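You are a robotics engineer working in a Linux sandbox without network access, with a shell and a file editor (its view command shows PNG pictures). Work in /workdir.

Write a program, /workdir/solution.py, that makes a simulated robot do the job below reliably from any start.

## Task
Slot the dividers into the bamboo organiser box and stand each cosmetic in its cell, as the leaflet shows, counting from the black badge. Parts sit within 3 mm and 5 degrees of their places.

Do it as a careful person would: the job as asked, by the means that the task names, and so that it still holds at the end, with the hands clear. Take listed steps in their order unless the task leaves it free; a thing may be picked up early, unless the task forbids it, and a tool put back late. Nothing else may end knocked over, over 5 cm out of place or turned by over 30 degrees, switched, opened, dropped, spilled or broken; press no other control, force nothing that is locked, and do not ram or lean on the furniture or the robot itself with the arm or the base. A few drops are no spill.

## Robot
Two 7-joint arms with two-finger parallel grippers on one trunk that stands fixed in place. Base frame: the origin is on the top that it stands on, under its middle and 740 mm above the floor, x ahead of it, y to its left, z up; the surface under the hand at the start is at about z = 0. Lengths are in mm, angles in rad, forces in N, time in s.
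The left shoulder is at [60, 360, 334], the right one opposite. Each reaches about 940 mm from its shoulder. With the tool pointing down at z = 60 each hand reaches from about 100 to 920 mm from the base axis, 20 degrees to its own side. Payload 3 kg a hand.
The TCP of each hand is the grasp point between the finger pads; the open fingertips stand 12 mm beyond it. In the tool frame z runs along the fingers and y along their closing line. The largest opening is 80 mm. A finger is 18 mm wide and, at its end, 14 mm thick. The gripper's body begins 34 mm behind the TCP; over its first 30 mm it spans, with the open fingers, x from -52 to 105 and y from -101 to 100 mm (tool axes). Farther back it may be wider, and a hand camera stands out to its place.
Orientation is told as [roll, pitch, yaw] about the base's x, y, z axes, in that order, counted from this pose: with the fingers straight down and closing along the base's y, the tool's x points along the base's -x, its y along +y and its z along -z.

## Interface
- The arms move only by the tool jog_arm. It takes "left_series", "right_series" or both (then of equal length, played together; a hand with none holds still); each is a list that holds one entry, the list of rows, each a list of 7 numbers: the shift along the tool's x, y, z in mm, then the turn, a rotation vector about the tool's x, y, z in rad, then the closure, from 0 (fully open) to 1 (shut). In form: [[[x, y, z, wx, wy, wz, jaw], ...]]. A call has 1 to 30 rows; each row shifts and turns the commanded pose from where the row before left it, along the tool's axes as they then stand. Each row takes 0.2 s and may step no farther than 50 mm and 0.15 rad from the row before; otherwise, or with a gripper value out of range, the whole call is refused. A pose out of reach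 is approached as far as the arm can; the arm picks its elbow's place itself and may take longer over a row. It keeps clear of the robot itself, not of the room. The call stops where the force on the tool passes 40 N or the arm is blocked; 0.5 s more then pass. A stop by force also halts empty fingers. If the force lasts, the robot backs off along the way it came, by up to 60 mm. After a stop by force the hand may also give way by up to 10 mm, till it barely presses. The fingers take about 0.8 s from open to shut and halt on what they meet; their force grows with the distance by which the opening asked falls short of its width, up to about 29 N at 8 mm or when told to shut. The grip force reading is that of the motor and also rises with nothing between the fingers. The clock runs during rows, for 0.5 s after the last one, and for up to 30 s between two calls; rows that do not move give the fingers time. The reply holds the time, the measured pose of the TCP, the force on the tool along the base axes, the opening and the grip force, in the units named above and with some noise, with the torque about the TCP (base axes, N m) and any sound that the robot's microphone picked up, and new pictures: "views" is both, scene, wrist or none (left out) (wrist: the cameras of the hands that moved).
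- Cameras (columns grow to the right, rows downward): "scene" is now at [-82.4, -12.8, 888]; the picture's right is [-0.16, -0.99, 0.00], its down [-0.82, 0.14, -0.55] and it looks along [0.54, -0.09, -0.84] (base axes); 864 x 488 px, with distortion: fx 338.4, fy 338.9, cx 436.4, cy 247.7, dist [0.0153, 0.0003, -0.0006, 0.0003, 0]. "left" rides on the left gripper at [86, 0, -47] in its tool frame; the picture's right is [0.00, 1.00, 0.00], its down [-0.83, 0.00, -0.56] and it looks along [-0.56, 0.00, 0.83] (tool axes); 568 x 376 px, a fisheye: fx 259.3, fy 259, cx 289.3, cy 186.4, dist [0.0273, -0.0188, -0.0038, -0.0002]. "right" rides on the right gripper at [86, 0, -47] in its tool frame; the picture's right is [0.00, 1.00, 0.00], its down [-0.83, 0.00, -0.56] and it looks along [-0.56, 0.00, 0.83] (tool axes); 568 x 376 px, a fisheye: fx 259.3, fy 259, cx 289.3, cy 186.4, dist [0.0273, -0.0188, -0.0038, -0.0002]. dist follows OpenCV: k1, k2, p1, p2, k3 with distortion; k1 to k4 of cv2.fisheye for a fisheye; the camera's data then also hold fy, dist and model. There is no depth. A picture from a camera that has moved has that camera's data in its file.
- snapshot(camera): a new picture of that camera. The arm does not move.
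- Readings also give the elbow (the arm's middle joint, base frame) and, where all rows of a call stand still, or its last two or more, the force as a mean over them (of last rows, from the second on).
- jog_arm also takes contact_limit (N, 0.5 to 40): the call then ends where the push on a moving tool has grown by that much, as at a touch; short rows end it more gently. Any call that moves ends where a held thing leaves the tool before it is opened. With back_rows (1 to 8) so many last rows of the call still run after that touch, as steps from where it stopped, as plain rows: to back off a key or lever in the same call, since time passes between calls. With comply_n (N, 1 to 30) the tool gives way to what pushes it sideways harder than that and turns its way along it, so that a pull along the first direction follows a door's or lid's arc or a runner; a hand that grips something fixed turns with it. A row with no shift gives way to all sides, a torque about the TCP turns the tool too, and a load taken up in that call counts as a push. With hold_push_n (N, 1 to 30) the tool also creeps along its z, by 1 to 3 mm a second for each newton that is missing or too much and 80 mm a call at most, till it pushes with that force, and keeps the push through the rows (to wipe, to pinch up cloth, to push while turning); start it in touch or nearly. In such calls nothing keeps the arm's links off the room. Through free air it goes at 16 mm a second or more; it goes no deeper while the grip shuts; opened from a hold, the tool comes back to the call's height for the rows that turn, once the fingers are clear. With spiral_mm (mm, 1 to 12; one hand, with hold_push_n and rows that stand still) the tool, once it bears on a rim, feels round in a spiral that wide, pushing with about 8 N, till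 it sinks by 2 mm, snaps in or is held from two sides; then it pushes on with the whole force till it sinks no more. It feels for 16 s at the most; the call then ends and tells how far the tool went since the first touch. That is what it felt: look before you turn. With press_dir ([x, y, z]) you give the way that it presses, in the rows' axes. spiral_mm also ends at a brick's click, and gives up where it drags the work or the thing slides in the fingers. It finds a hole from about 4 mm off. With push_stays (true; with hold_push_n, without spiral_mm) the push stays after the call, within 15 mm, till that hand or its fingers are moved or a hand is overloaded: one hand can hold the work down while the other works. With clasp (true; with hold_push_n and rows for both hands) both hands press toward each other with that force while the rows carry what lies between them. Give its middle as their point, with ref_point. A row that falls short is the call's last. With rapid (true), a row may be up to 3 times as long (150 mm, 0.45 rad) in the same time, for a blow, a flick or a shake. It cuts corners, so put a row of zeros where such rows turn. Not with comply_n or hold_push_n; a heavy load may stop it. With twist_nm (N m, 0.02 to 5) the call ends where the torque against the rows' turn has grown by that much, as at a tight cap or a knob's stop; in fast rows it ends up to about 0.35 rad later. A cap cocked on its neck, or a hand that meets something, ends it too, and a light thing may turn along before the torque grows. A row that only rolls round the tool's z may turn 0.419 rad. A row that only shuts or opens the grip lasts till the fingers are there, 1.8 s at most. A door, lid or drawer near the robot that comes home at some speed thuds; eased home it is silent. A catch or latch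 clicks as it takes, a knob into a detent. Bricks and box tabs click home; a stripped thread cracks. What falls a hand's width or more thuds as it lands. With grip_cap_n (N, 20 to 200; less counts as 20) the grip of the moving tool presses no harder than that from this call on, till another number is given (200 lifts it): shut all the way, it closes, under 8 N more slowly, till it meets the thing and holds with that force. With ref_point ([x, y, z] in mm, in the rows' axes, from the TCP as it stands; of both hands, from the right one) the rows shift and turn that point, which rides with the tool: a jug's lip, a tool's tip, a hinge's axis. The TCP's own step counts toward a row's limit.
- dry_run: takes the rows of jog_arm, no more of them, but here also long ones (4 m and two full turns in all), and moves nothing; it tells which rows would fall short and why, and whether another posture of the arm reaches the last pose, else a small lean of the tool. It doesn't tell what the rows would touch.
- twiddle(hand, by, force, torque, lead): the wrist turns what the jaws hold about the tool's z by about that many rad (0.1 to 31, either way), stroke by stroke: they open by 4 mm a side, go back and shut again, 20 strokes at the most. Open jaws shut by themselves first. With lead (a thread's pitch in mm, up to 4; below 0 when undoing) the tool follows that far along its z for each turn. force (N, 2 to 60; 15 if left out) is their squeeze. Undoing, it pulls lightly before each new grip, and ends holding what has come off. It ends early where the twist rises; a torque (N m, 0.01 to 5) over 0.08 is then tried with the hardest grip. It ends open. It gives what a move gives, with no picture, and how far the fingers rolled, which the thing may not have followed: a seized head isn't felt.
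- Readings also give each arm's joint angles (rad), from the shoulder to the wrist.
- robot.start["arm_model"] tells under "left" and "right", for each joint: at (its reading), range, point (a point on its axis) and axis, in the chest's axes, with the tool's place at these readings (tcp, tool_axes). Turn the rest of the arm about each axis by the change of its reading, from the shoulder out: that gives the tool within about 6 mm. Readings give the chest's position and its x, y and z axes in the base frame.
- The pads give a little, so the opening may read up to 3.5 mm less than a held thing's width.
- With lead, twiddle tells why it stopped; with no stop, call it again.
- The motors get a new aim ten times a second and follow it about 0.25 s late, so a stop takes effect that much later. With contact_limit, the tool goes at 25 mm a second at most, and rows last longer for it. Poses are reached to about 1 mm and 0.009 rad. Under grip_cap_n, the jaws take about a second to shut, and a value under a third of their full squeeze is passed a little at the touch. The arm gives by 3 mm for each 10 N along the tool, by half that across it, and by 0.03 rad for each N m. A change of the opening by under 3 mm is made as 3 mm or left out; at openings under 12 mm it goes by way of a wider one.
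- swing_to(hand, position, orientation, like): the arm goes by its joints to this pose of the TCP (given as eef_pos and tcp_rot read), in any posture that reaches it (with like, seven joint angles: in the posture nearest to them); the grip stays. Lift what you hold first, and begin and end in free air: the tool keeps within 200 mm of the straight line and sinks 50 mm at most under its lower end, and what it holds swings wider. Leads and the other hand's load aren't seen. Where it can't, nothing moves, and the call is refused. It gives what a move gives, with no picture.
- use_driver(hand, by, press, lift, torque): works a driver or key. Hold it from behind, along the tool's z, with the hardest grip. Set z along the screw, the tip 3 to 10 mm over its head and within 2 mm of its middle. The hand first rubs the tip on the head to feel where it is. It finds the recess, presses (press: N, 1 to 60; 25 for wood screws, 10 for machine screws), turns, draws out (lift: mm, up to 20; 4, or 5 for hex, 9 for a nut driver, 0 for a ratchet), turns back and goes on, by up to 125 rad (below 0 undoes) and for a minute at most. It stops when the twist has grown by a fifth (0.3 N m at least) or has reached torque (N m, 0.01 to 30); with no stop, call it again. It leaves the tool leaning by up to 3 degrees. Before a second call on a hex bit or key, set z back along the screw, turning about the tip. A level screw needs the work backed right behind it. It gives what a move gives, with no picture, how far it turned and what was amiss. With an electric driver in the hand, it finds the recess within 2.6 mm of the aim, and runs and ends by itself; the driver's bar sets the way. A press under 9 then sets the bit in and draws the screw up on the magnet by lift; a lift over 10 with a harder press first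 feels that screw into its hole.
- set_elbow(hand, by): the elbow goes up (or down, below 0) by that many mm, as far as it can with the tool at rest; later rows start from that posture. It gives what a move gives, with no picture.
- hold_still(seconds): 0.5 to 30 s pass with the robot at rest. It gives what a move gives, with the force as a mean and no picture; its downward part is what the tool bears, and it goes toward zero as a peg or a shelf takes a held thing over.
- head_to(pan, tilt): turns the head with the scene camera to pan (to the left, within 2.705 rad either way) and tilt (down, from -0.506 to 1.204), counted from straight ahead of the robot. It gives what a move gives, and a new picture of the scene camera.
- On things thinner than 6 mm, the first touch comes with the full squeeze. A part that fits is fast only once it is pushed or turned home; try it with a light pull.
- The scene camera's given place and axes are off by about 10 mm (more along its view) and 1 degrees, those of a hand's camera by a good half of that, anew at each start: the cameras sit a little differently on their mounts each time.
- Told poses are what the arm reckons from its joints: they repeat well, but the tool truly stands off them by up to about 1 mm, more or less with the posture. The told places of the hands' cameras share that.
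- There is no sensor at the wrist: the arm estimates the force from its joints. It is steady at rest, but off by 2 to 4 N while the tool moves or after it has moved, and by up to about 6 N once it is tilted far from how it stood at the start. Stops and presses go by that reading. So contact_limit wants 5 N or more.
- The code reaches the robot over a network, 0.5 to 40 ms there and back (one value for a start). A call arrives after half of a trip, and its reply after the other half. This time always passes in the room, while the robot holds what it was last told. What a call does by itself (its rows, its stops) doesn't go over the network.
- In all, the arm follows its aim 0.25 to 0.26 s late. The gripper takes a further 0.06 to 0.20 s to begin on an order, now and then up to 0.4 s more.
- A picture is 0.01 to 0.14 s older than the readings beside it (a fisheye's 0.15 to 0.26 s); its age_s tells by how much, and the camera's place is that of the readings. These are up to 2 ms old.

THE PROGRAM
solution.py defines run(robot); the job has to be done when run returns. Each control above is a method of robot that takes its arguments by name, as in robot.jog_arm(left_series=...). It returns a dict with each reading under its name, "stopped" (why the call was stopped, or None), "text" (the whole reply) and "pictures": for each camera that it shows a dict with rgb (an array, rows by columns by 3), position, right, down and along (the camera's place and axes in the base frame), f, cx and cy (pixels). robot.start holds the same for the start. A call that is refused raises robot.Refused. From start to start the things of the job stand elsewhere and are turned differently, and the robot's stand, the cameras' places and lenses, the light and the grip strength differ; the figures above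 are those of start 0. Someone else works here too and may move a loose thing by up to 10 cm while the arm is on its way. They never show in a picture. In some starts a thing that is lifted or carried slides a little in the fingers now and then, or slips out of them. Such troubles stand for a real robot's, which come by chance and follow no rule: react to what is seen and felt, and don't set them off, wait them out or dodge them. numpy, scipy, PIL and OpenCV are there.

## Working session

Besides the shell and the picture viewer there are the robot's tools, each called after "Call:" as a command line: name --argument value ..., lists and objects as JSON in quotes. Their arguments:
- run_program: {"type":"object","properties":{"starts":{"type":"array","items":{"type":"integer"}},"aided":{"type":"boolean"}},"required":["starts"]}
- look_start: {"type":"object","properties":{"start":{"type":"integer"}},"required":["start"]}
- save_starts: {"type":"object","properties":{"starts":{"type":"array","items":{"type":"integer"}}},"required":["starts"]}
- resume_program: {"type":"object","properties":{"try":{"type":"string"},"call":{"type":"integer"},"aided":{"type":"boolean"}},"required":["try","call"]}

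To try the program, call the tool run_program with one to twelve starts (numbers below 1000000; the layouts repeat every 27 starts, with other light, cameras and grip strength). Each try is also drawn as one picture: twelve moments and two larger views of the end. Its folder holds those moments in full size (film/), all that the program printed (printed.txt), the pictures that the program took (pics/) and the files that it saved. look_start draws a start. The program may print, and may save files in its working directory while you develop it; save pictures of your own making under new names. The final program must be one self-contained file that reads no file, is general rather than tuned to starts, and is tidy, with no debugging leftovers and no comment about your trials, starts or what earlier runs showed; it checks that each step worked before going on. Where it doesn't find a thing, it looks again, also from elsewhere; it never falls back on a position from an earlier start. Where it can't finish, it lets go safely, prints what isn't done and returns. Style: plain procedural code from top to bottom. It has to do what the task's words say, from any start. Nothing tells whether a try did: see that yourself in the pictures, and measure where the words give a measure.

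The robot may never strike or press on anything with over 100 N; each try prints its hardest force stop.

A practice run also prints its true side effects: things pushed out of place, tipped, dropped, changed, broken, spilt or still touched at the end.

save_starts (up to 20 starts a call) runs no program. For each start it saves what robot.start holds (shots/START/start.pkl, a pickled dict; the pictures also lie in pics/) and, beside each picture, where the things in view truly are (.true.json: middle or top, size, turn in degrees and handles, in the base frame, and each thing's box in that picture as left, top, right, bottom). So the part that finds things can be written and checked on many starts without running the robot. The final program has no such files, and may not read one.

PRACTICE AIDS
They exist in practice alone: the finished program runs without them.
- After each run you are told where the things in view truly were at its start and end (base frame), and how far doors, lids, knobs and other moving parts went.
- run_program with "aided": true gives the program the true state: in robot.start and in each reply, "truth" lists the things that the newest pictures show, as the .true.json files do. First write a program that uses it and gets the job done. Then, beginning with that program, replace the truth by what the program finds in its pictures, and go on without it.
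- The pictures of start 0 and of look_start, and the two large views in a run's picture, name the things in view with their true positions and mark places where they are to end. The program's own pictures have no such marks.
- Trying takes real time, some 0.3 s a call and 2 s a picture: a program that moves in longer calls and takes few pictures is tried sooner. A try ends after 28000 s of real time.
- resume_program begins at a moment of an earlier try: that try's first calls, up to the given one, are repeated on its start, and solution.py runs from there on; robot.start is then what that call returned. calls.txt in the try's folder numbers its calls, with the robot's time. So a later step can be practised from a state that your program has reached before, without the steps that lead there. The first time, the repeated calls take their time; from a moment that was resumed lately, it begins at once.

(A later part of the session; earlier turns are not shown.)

```bash
cd /workdir && cmp solution.py dev/final_v4.py && echo same && wc -l solution.py && ls && ls runs 2>/dev/null | tail -8; cat dev/ends.py; find . -path '*063*' -maxdepth 3 | head -60
```

```text
same
1850 solution.py
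dev
pics
runs
shots
solution.py
src
start0
061_start3044
061_start3154
062_start2701
063_start3243
063_start3360
063_start3471
063_start3590
063_start3672
import numpy as np,sys
PLAN=[(-60,40),(-20,40),(20,40),(60,40),(-60,0),(-20,0),(60,0),(-60,-40),(20,-40),(60,-40)]; SL=[(0,20),(0,-20)]; SS=[(0,0),(40,0),(-40,0)]
for l in sys.stdin:
    w=l.split(); v=np.array(w[1:],float); a=np.radians(v[2]); R=np.array([[np.cos(a),-np.sin(a)],[np.sin(a),np.cos(a)]]); P=(v[3:].reshape(-1,2)-v[:2])@R
    e=[np.linalg.norm(p-np.array(S),axis=1).min() for p,S in zip(P,[SL]*2+[SS]*3+[[c] for c in PLAN])]; print(w[0],np.round(e,1),'max %.1f'%max(e))
./runs/063_start3360
./runs/063_start3360/film
./runs/063_start3360/calls.txt
./runs/063_start3360/solution.py
./runs/063_start3360/printed.txt
./runs/063_start3360/pics
./runs/063_start3360/film.png
./runs/063_start3471
./runs/063_start3471/film
./runs/063_start3471/calls.txt
./runs/063_start3471/solution.py
./runs/063_start3471/printed.txt
./runs/063_start3471/pics
./runs/063_start3471/film.png
./runs/063_start3243
./runs/063_start3243/film
./runs/063_start3243/calls.txt
./runs/063_start3243/solution.py
./runs/063_start3243/printed.txt
./runs/063_start3243/pics
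./runs/063_start3243/film.png
./runs/063_start3672
./runs/063_start3672/film
./runs/063_start3672/calls.txt
./runs/063_start3672/solution.py
./runs/063_start3672/printed.txt
./runs/063_start3672/pics
./runs/063_start3672/film.png
./runs/063_start3590
./runs/063_start3590/film
./runs/063_start3590/calls.txt
./runs/063_start3590/solution.py
./runs/063_start3590/printed.txt
./runs/063_start3590/pics
./runs/063_start3590/film.png
```

```bash
cd /workdir && for d in runs/063_*; do echo "== $d"; cmp $d/solution.py solution.py && echo same; cat $d/printed.txt | tail -30; ls $d/film; done
```

```text
== runs/063_start3243
same
Setback: the yellow balm does not sit in its place.
Setback: the yellow balm does not sit in its place.
Setback: the yellow balm does not sit in its place.
All parts are in place.
00_0s.png
01_31s.png
02_88s.png
03_134s.png
04_229s.png
05_324s.png
06_510s.png
07_700s.png
08_869s.png
09_1018s.png
10_1260s.png
11_1453s.png
== runs/063_start3360
same
All parts are in place.
00_0s.png
01_19s.png
02_61s.png
03_84s.png
04_130s.png
05_167s.png
06_246s.png
07_305s.png
08_428s.png
09_532s.png
10_689s.png
11_728s.png
== runs/063_start3471
same
All parts are in place.
00_0s.png
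01_32s.png
02_63s.png
03_100s.png
04_148s.png
05_190s.png
06_270s.png
07_343s.png
08_479s.png
09_661s.png
10_733s.png
11_844s.png
== runs/063_start3590
same
All parts are in place.
00_0s.png
01_20s.png
02_63s.png
03_87s.png
04_119s.png
05_149s.png
06_227s.png
07_287s.png
08_356s.png
09_444s.png
10_611s.png
11_710s.png
== runs/063_start3672
same
Setback: the black short divider slipped out of the fingers.
Setback: the red varnish does not sit in its place.
Setback: the purple varnish is not where it was.
All parts are in place.
00_0s.png
01_31s.png
02_87s.png
03_131s.png
04_212s.png
05_293s.png
06_472s.png
07_648s.png
08_799s.png
09_935s.png
10_1163s.png
11_1290s.png
```

View /workdir/runs/063_start3243/film.png

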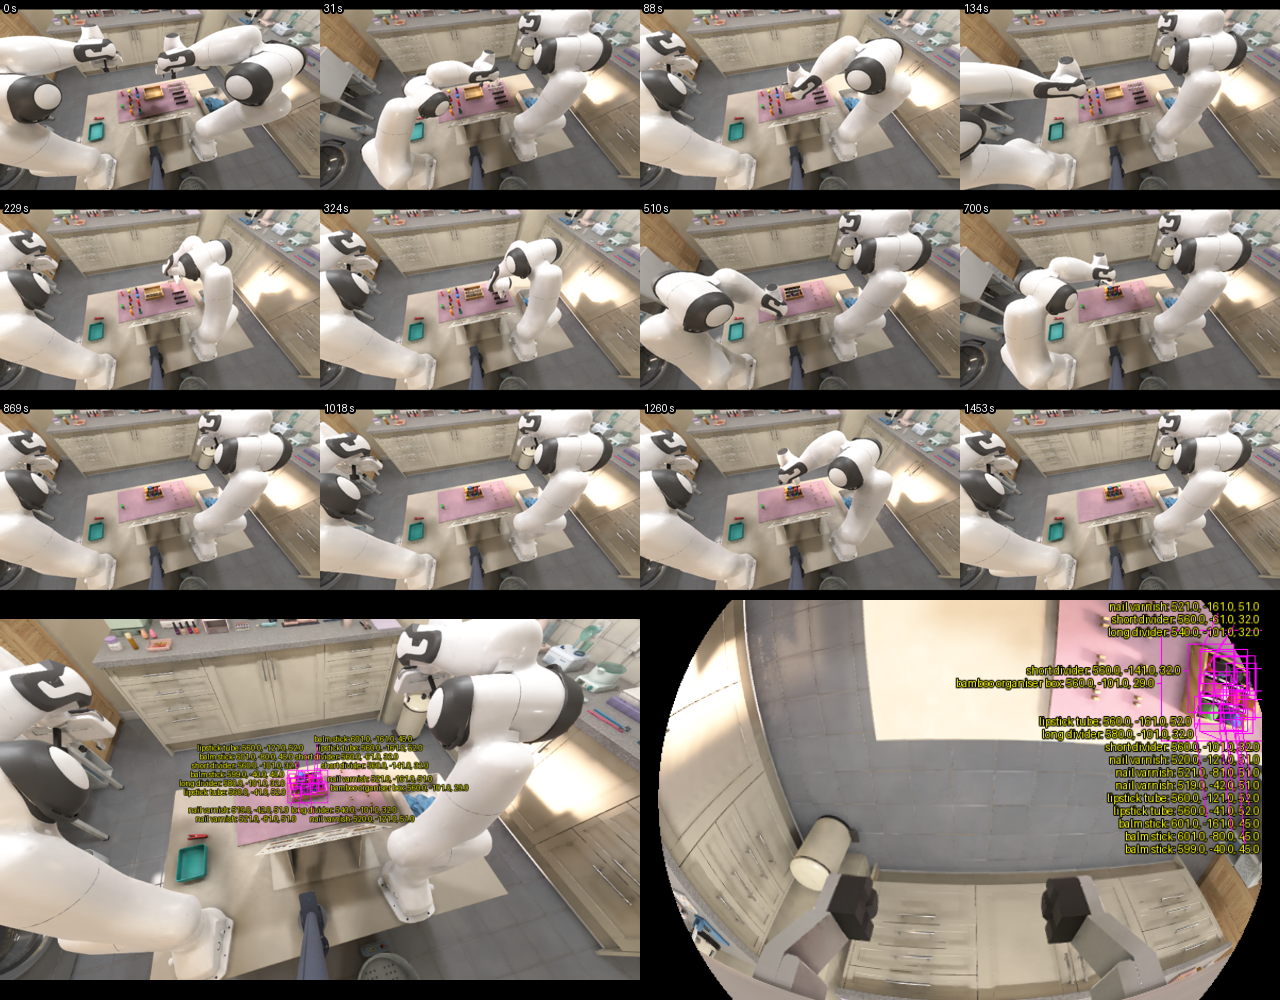

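View /workdir/runs/063_start3672/film.png

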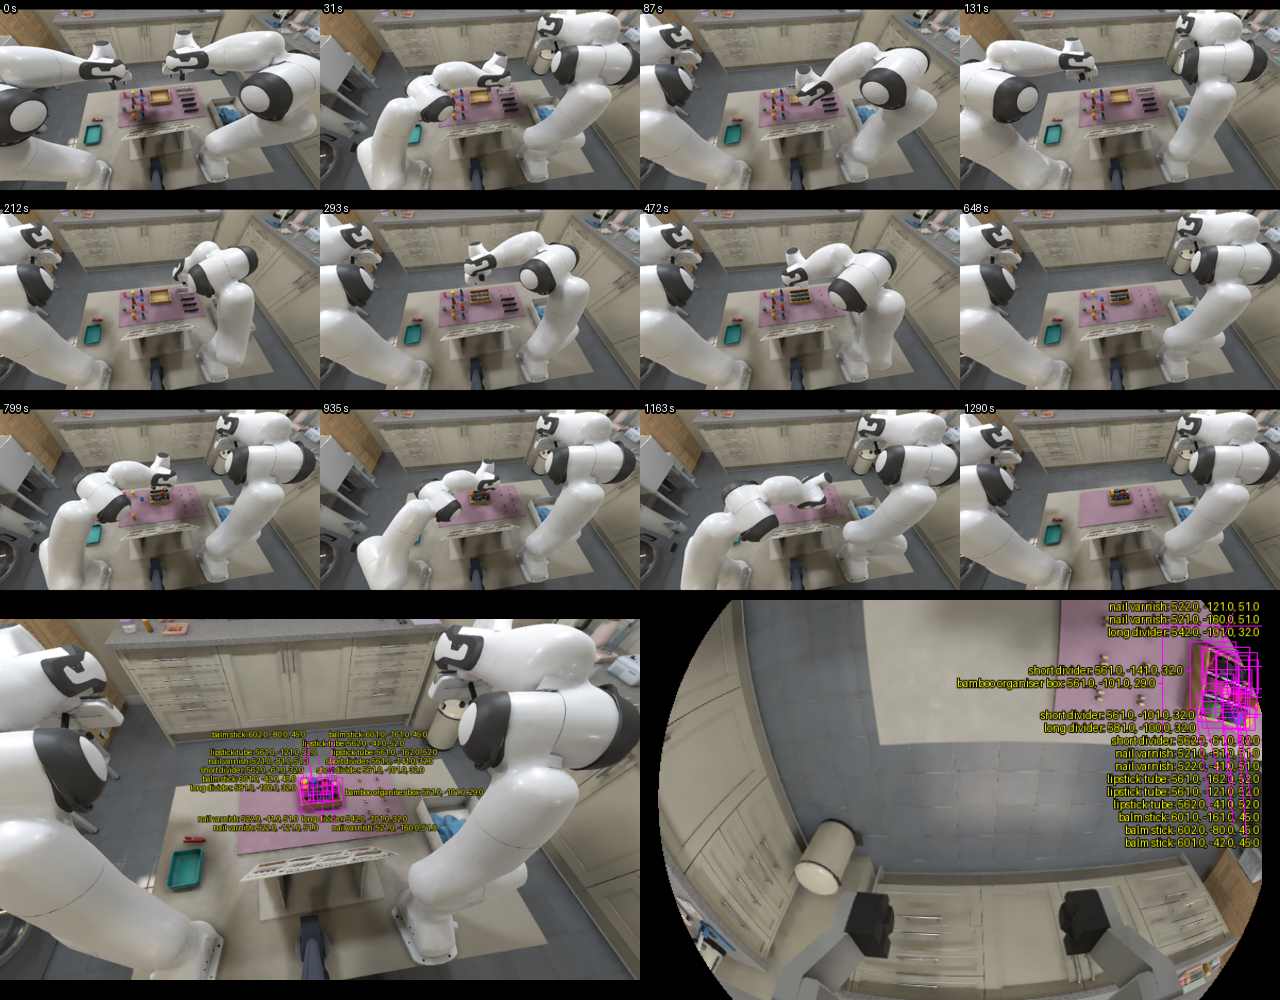

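```bash
cd /workdir && python3 -c "
from PIL import Image
ims=[Image.open(f'runs/063_start{s}/film.png').crop((890,598,1280,868)).resize((975,675),Image.LANCZOS) for s in (3243,3360,3471,3590,3672)]
a=Image.new('RGB',(1950,1350))
for i,m in enumerate(ims[1:]): a.paste(m,((i%2)*975,(i//2)*675))
a.save('/tmp/labels.png'); ims[0].save('/tmp/labels0.png')
"
```

```text
(no output)
```

View /workdir/runs/063_start3360/film.png

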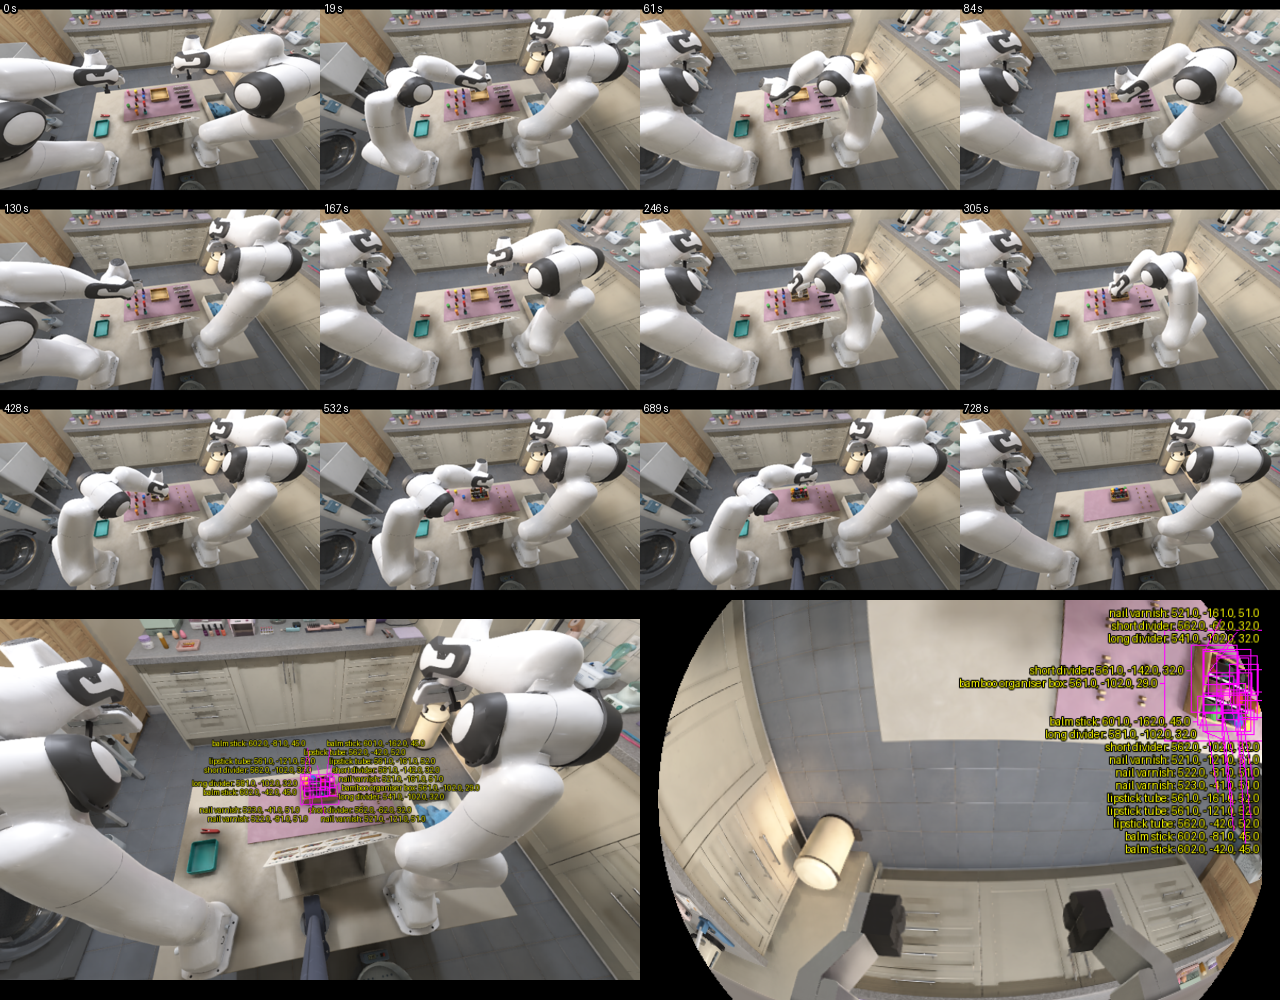

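View /workdir/runs/063_start3471/film.png

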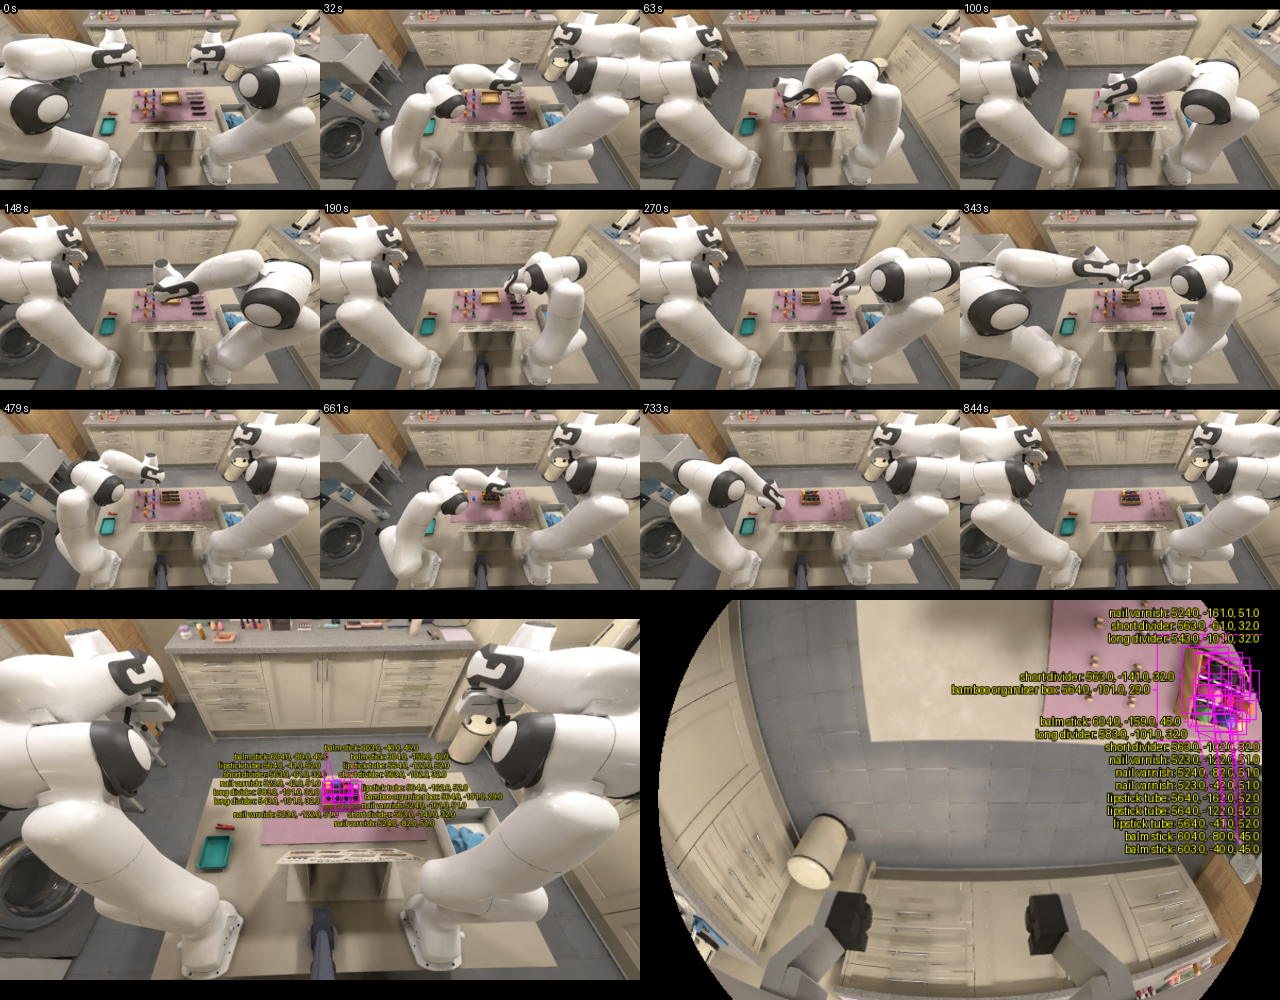

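View /workdir/runs/063_start3590/film.png

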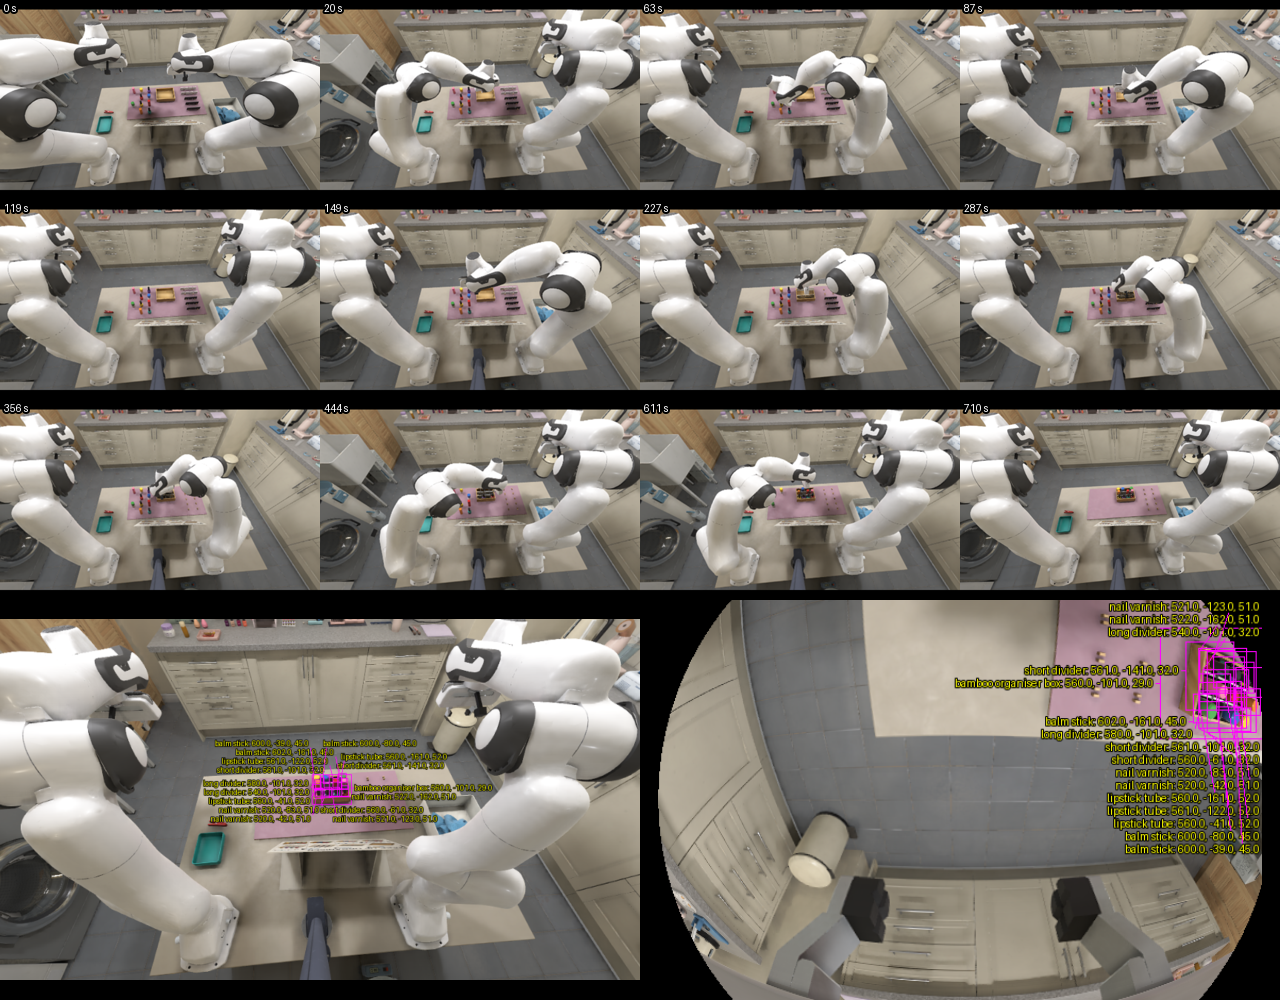

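View /tmp/labels.png

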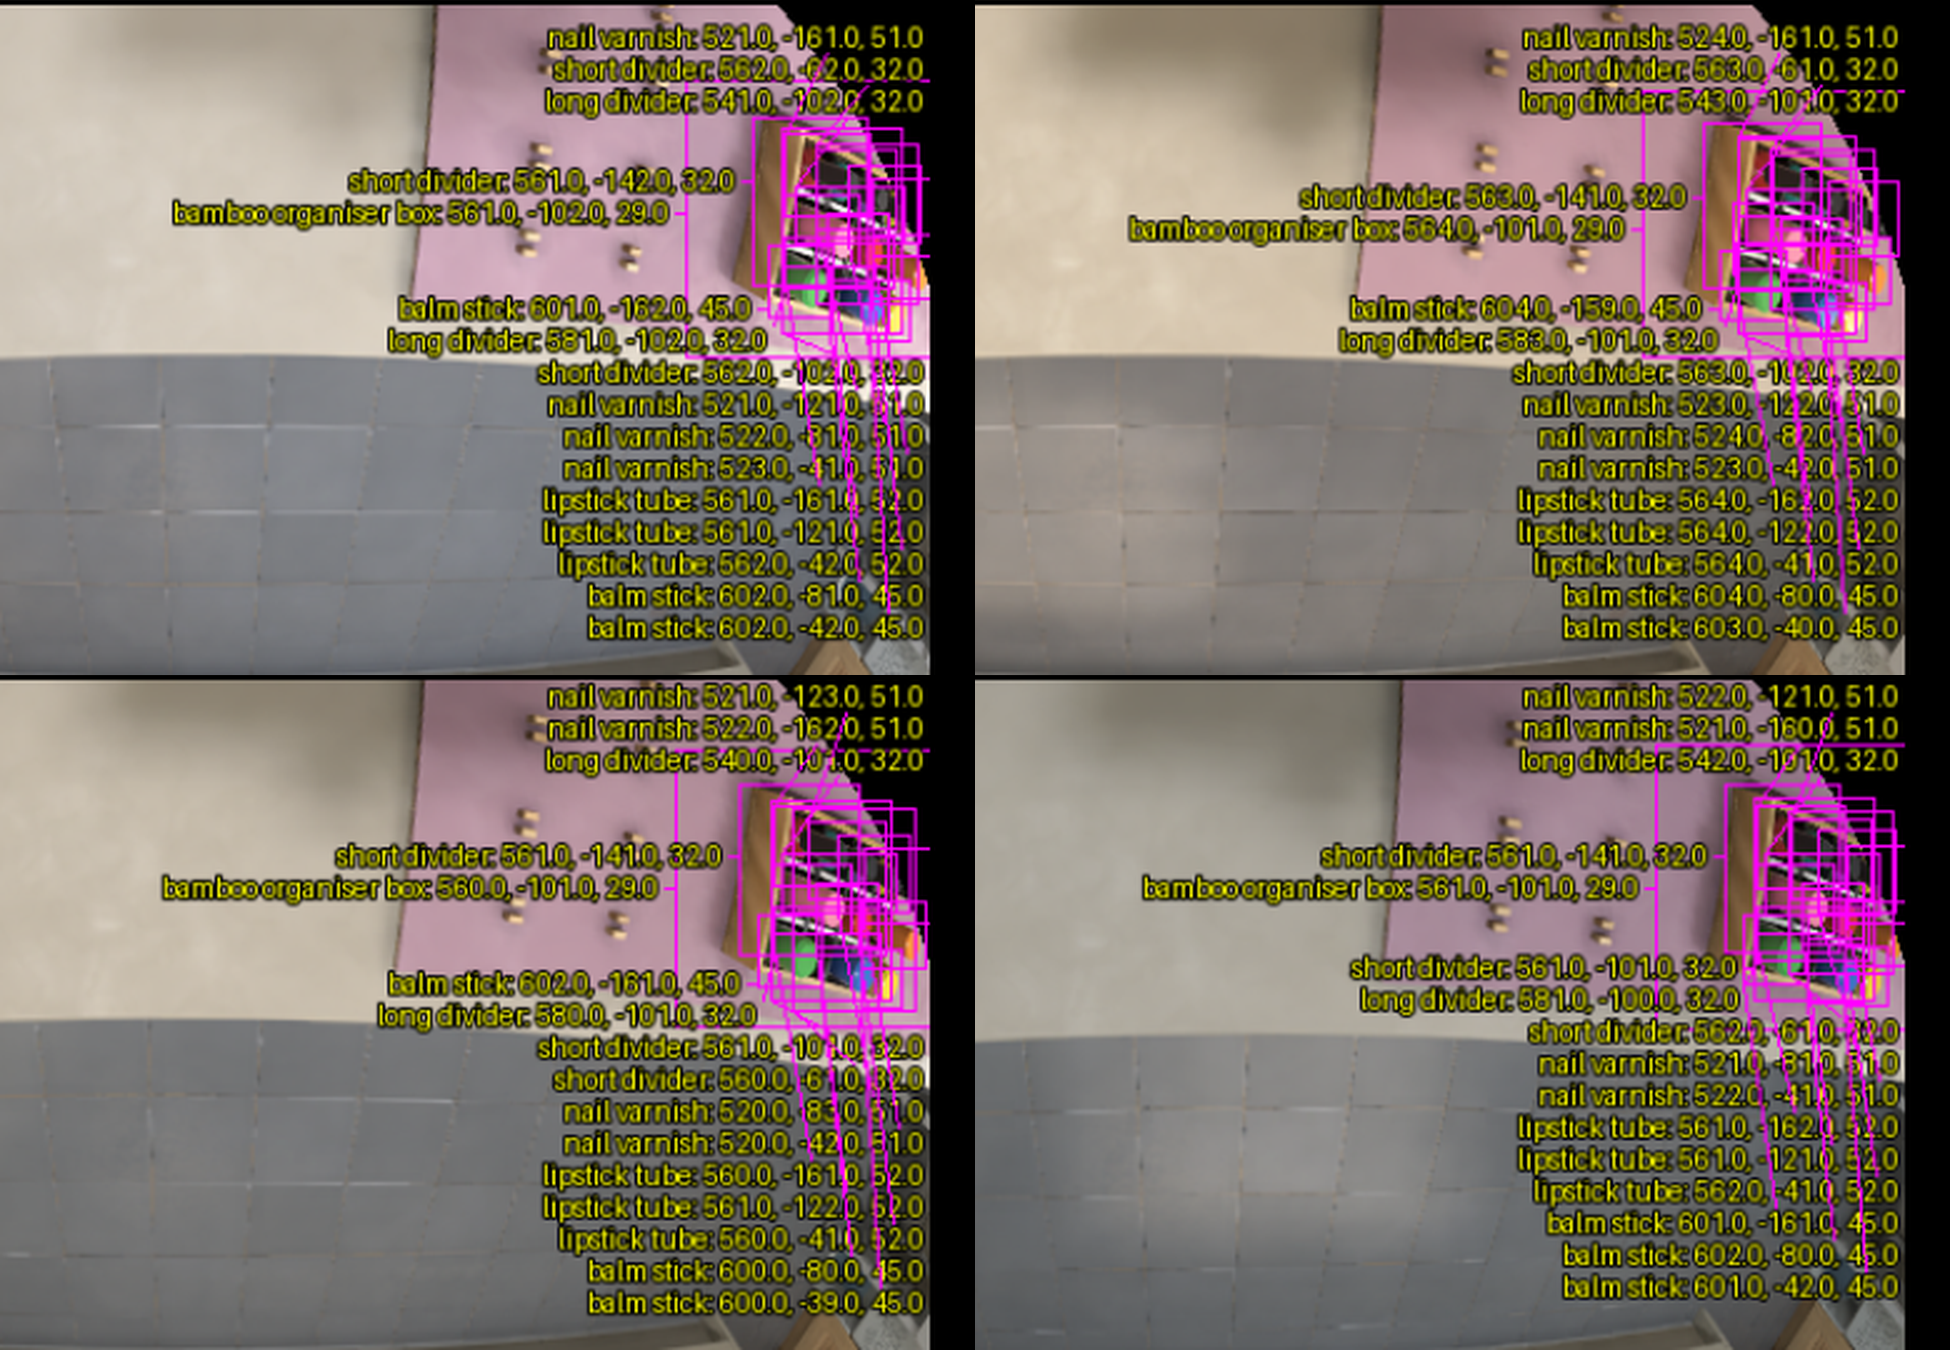

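View /tmp/labels0.png

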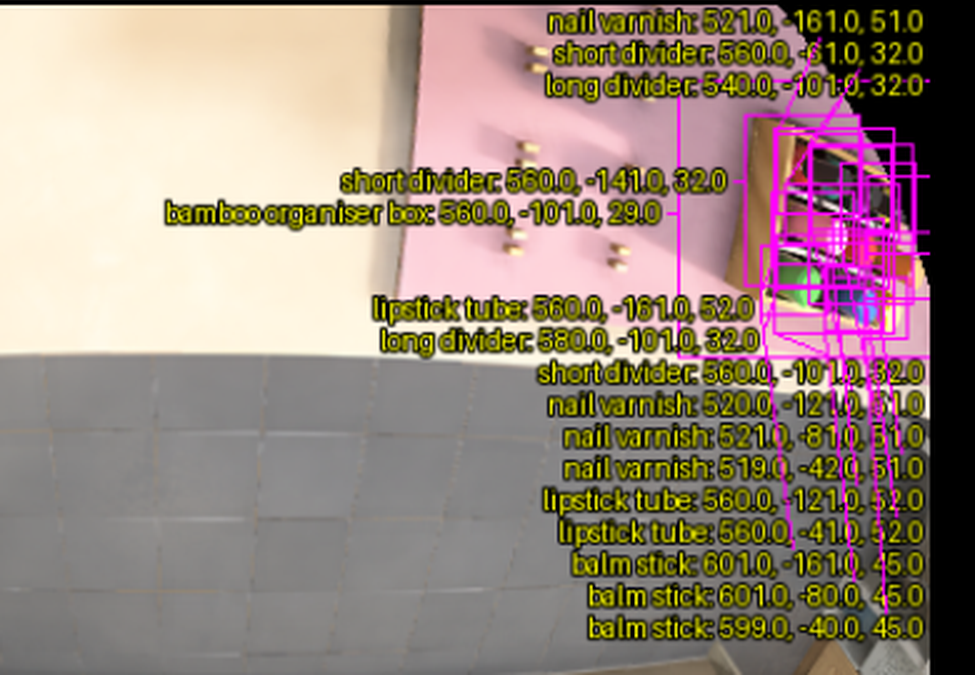

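```bash
cd /workdir && for y in 89 90 91; do echo "yaw $y"; python3 dev/ends.py <<EOF | awk '{print $1,$(NF-1),$NF}'
3243 560 -101 $y 540 -101 580 -101 560 -101 560 -61 560 -141 521 -161 520 -121 521 -81 519 -42 560 -161 560 -121 560 -41 601 -161 601 -80 599 -40
3360 561 -102 $y 541 -102 581 -102 562 -102 562 -62 561 -142 521 -161 521 -121 522 -81 523 -41 561 -161 561 -121 562 -42 601 -162 602 -81 602 -42
3471 564 -101 $y 543 -101 583 -101 563 -102 563 -61 563 -141 524 -161 523 -122 524 -82 523 -42 564 -162 564 -122 564 -41 604 -159 604 -80 603 -40
3590 560 -101 $y 540 -101 580 -101 561 -101 560 -61 561 -141 522 -162 521 -123 520 -83 520 -42 560 -161 561 -122 560 -41 602 -161 600 -80 600 -39
3672 561 -101 $y 542 -101 581 -100 561 -101 562 -61 561 -141 521 -160 522 -121 521 -81 522 -41 561 -162 561 -121 562 -41 601 -161 602 -80 601 -42
EOF
done; grep -nE "open\(|truth|imwrite|pickle|\.save\(" solution.py; python3 -m py_compile solution.py && echo compiles; rm -rf __pycache__
```

```text
yaw 89
3243 max 2.7
3360 max 1.8
3471 max 2.9
3590 max 3.5
3672 max 1.8
yaw 90
3243 max 1.4
3360 max 2.2
3471 max 2.0
3590 max 2.2
3672 max 1.4
yaw 91
3243 max 1.5
3360 max 3.5
3471 max 1.7
3590 max 1.7
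3672 max 2.2
compiles
```

```bash
cd /workdir && python3 - <<'EOF' | python3 dev/ends.py | awk '{print $1,$(NF-1),$NF}'
import numpy as np
for l in """3243 560 -101 540 -101 580 -101 560 -101 560 -61 560 -141 521 -161 520 -121 521 -81 519 -42 560 -161 560 -121 560 -41 601 -161 601 -80 599 -40
3360 561 -102 541 -102 581 -102 562 -102 562 -62 561 -142 521 -161 521 -121 522 -81 523 -41 561 -161 561 -121 562 -42 601 -162 602 -81 602 -42
3471 564 -101 543 -101 583 -101 563 -102 563 -61 563 -141 524 -161 523 -122 524 -82 523 -42 564 -162 564 -122 564 -41 604 -159 604 -80 603 -40
3590 560 -101 540 -101 580 -101 561 -101 560 -61 561 -141 522 -162 521 -123 520 -83 520 -42 560 -161 561 -122 560 -41 602 -161 600 -80 600 -39
3672 561 -101 542 -101 581 -100 561 -101 562 -61 561 -141 521 -160 522 -121 521 -81 522 -41 561 -162 561 -121 562 -41 601 -161 602 -80 601 -42""".splitlines():
    w=l.split(); v=np.array(w[3:],float).reshape(-1,2); d=v[3]-v[4]; y=np.degrees(np.arctan2(d[1],d[0]))
    print(f"{w[0]}@{y:.1f}",*w[1:3],y,*w[3:])
EOF
```

```text
3243@90.0 max 1.4
3360@89.3 max 1.7
3471@90.0 max 2.0
3590@90.7 max 1.7
3672@89.3 max 1.7
```

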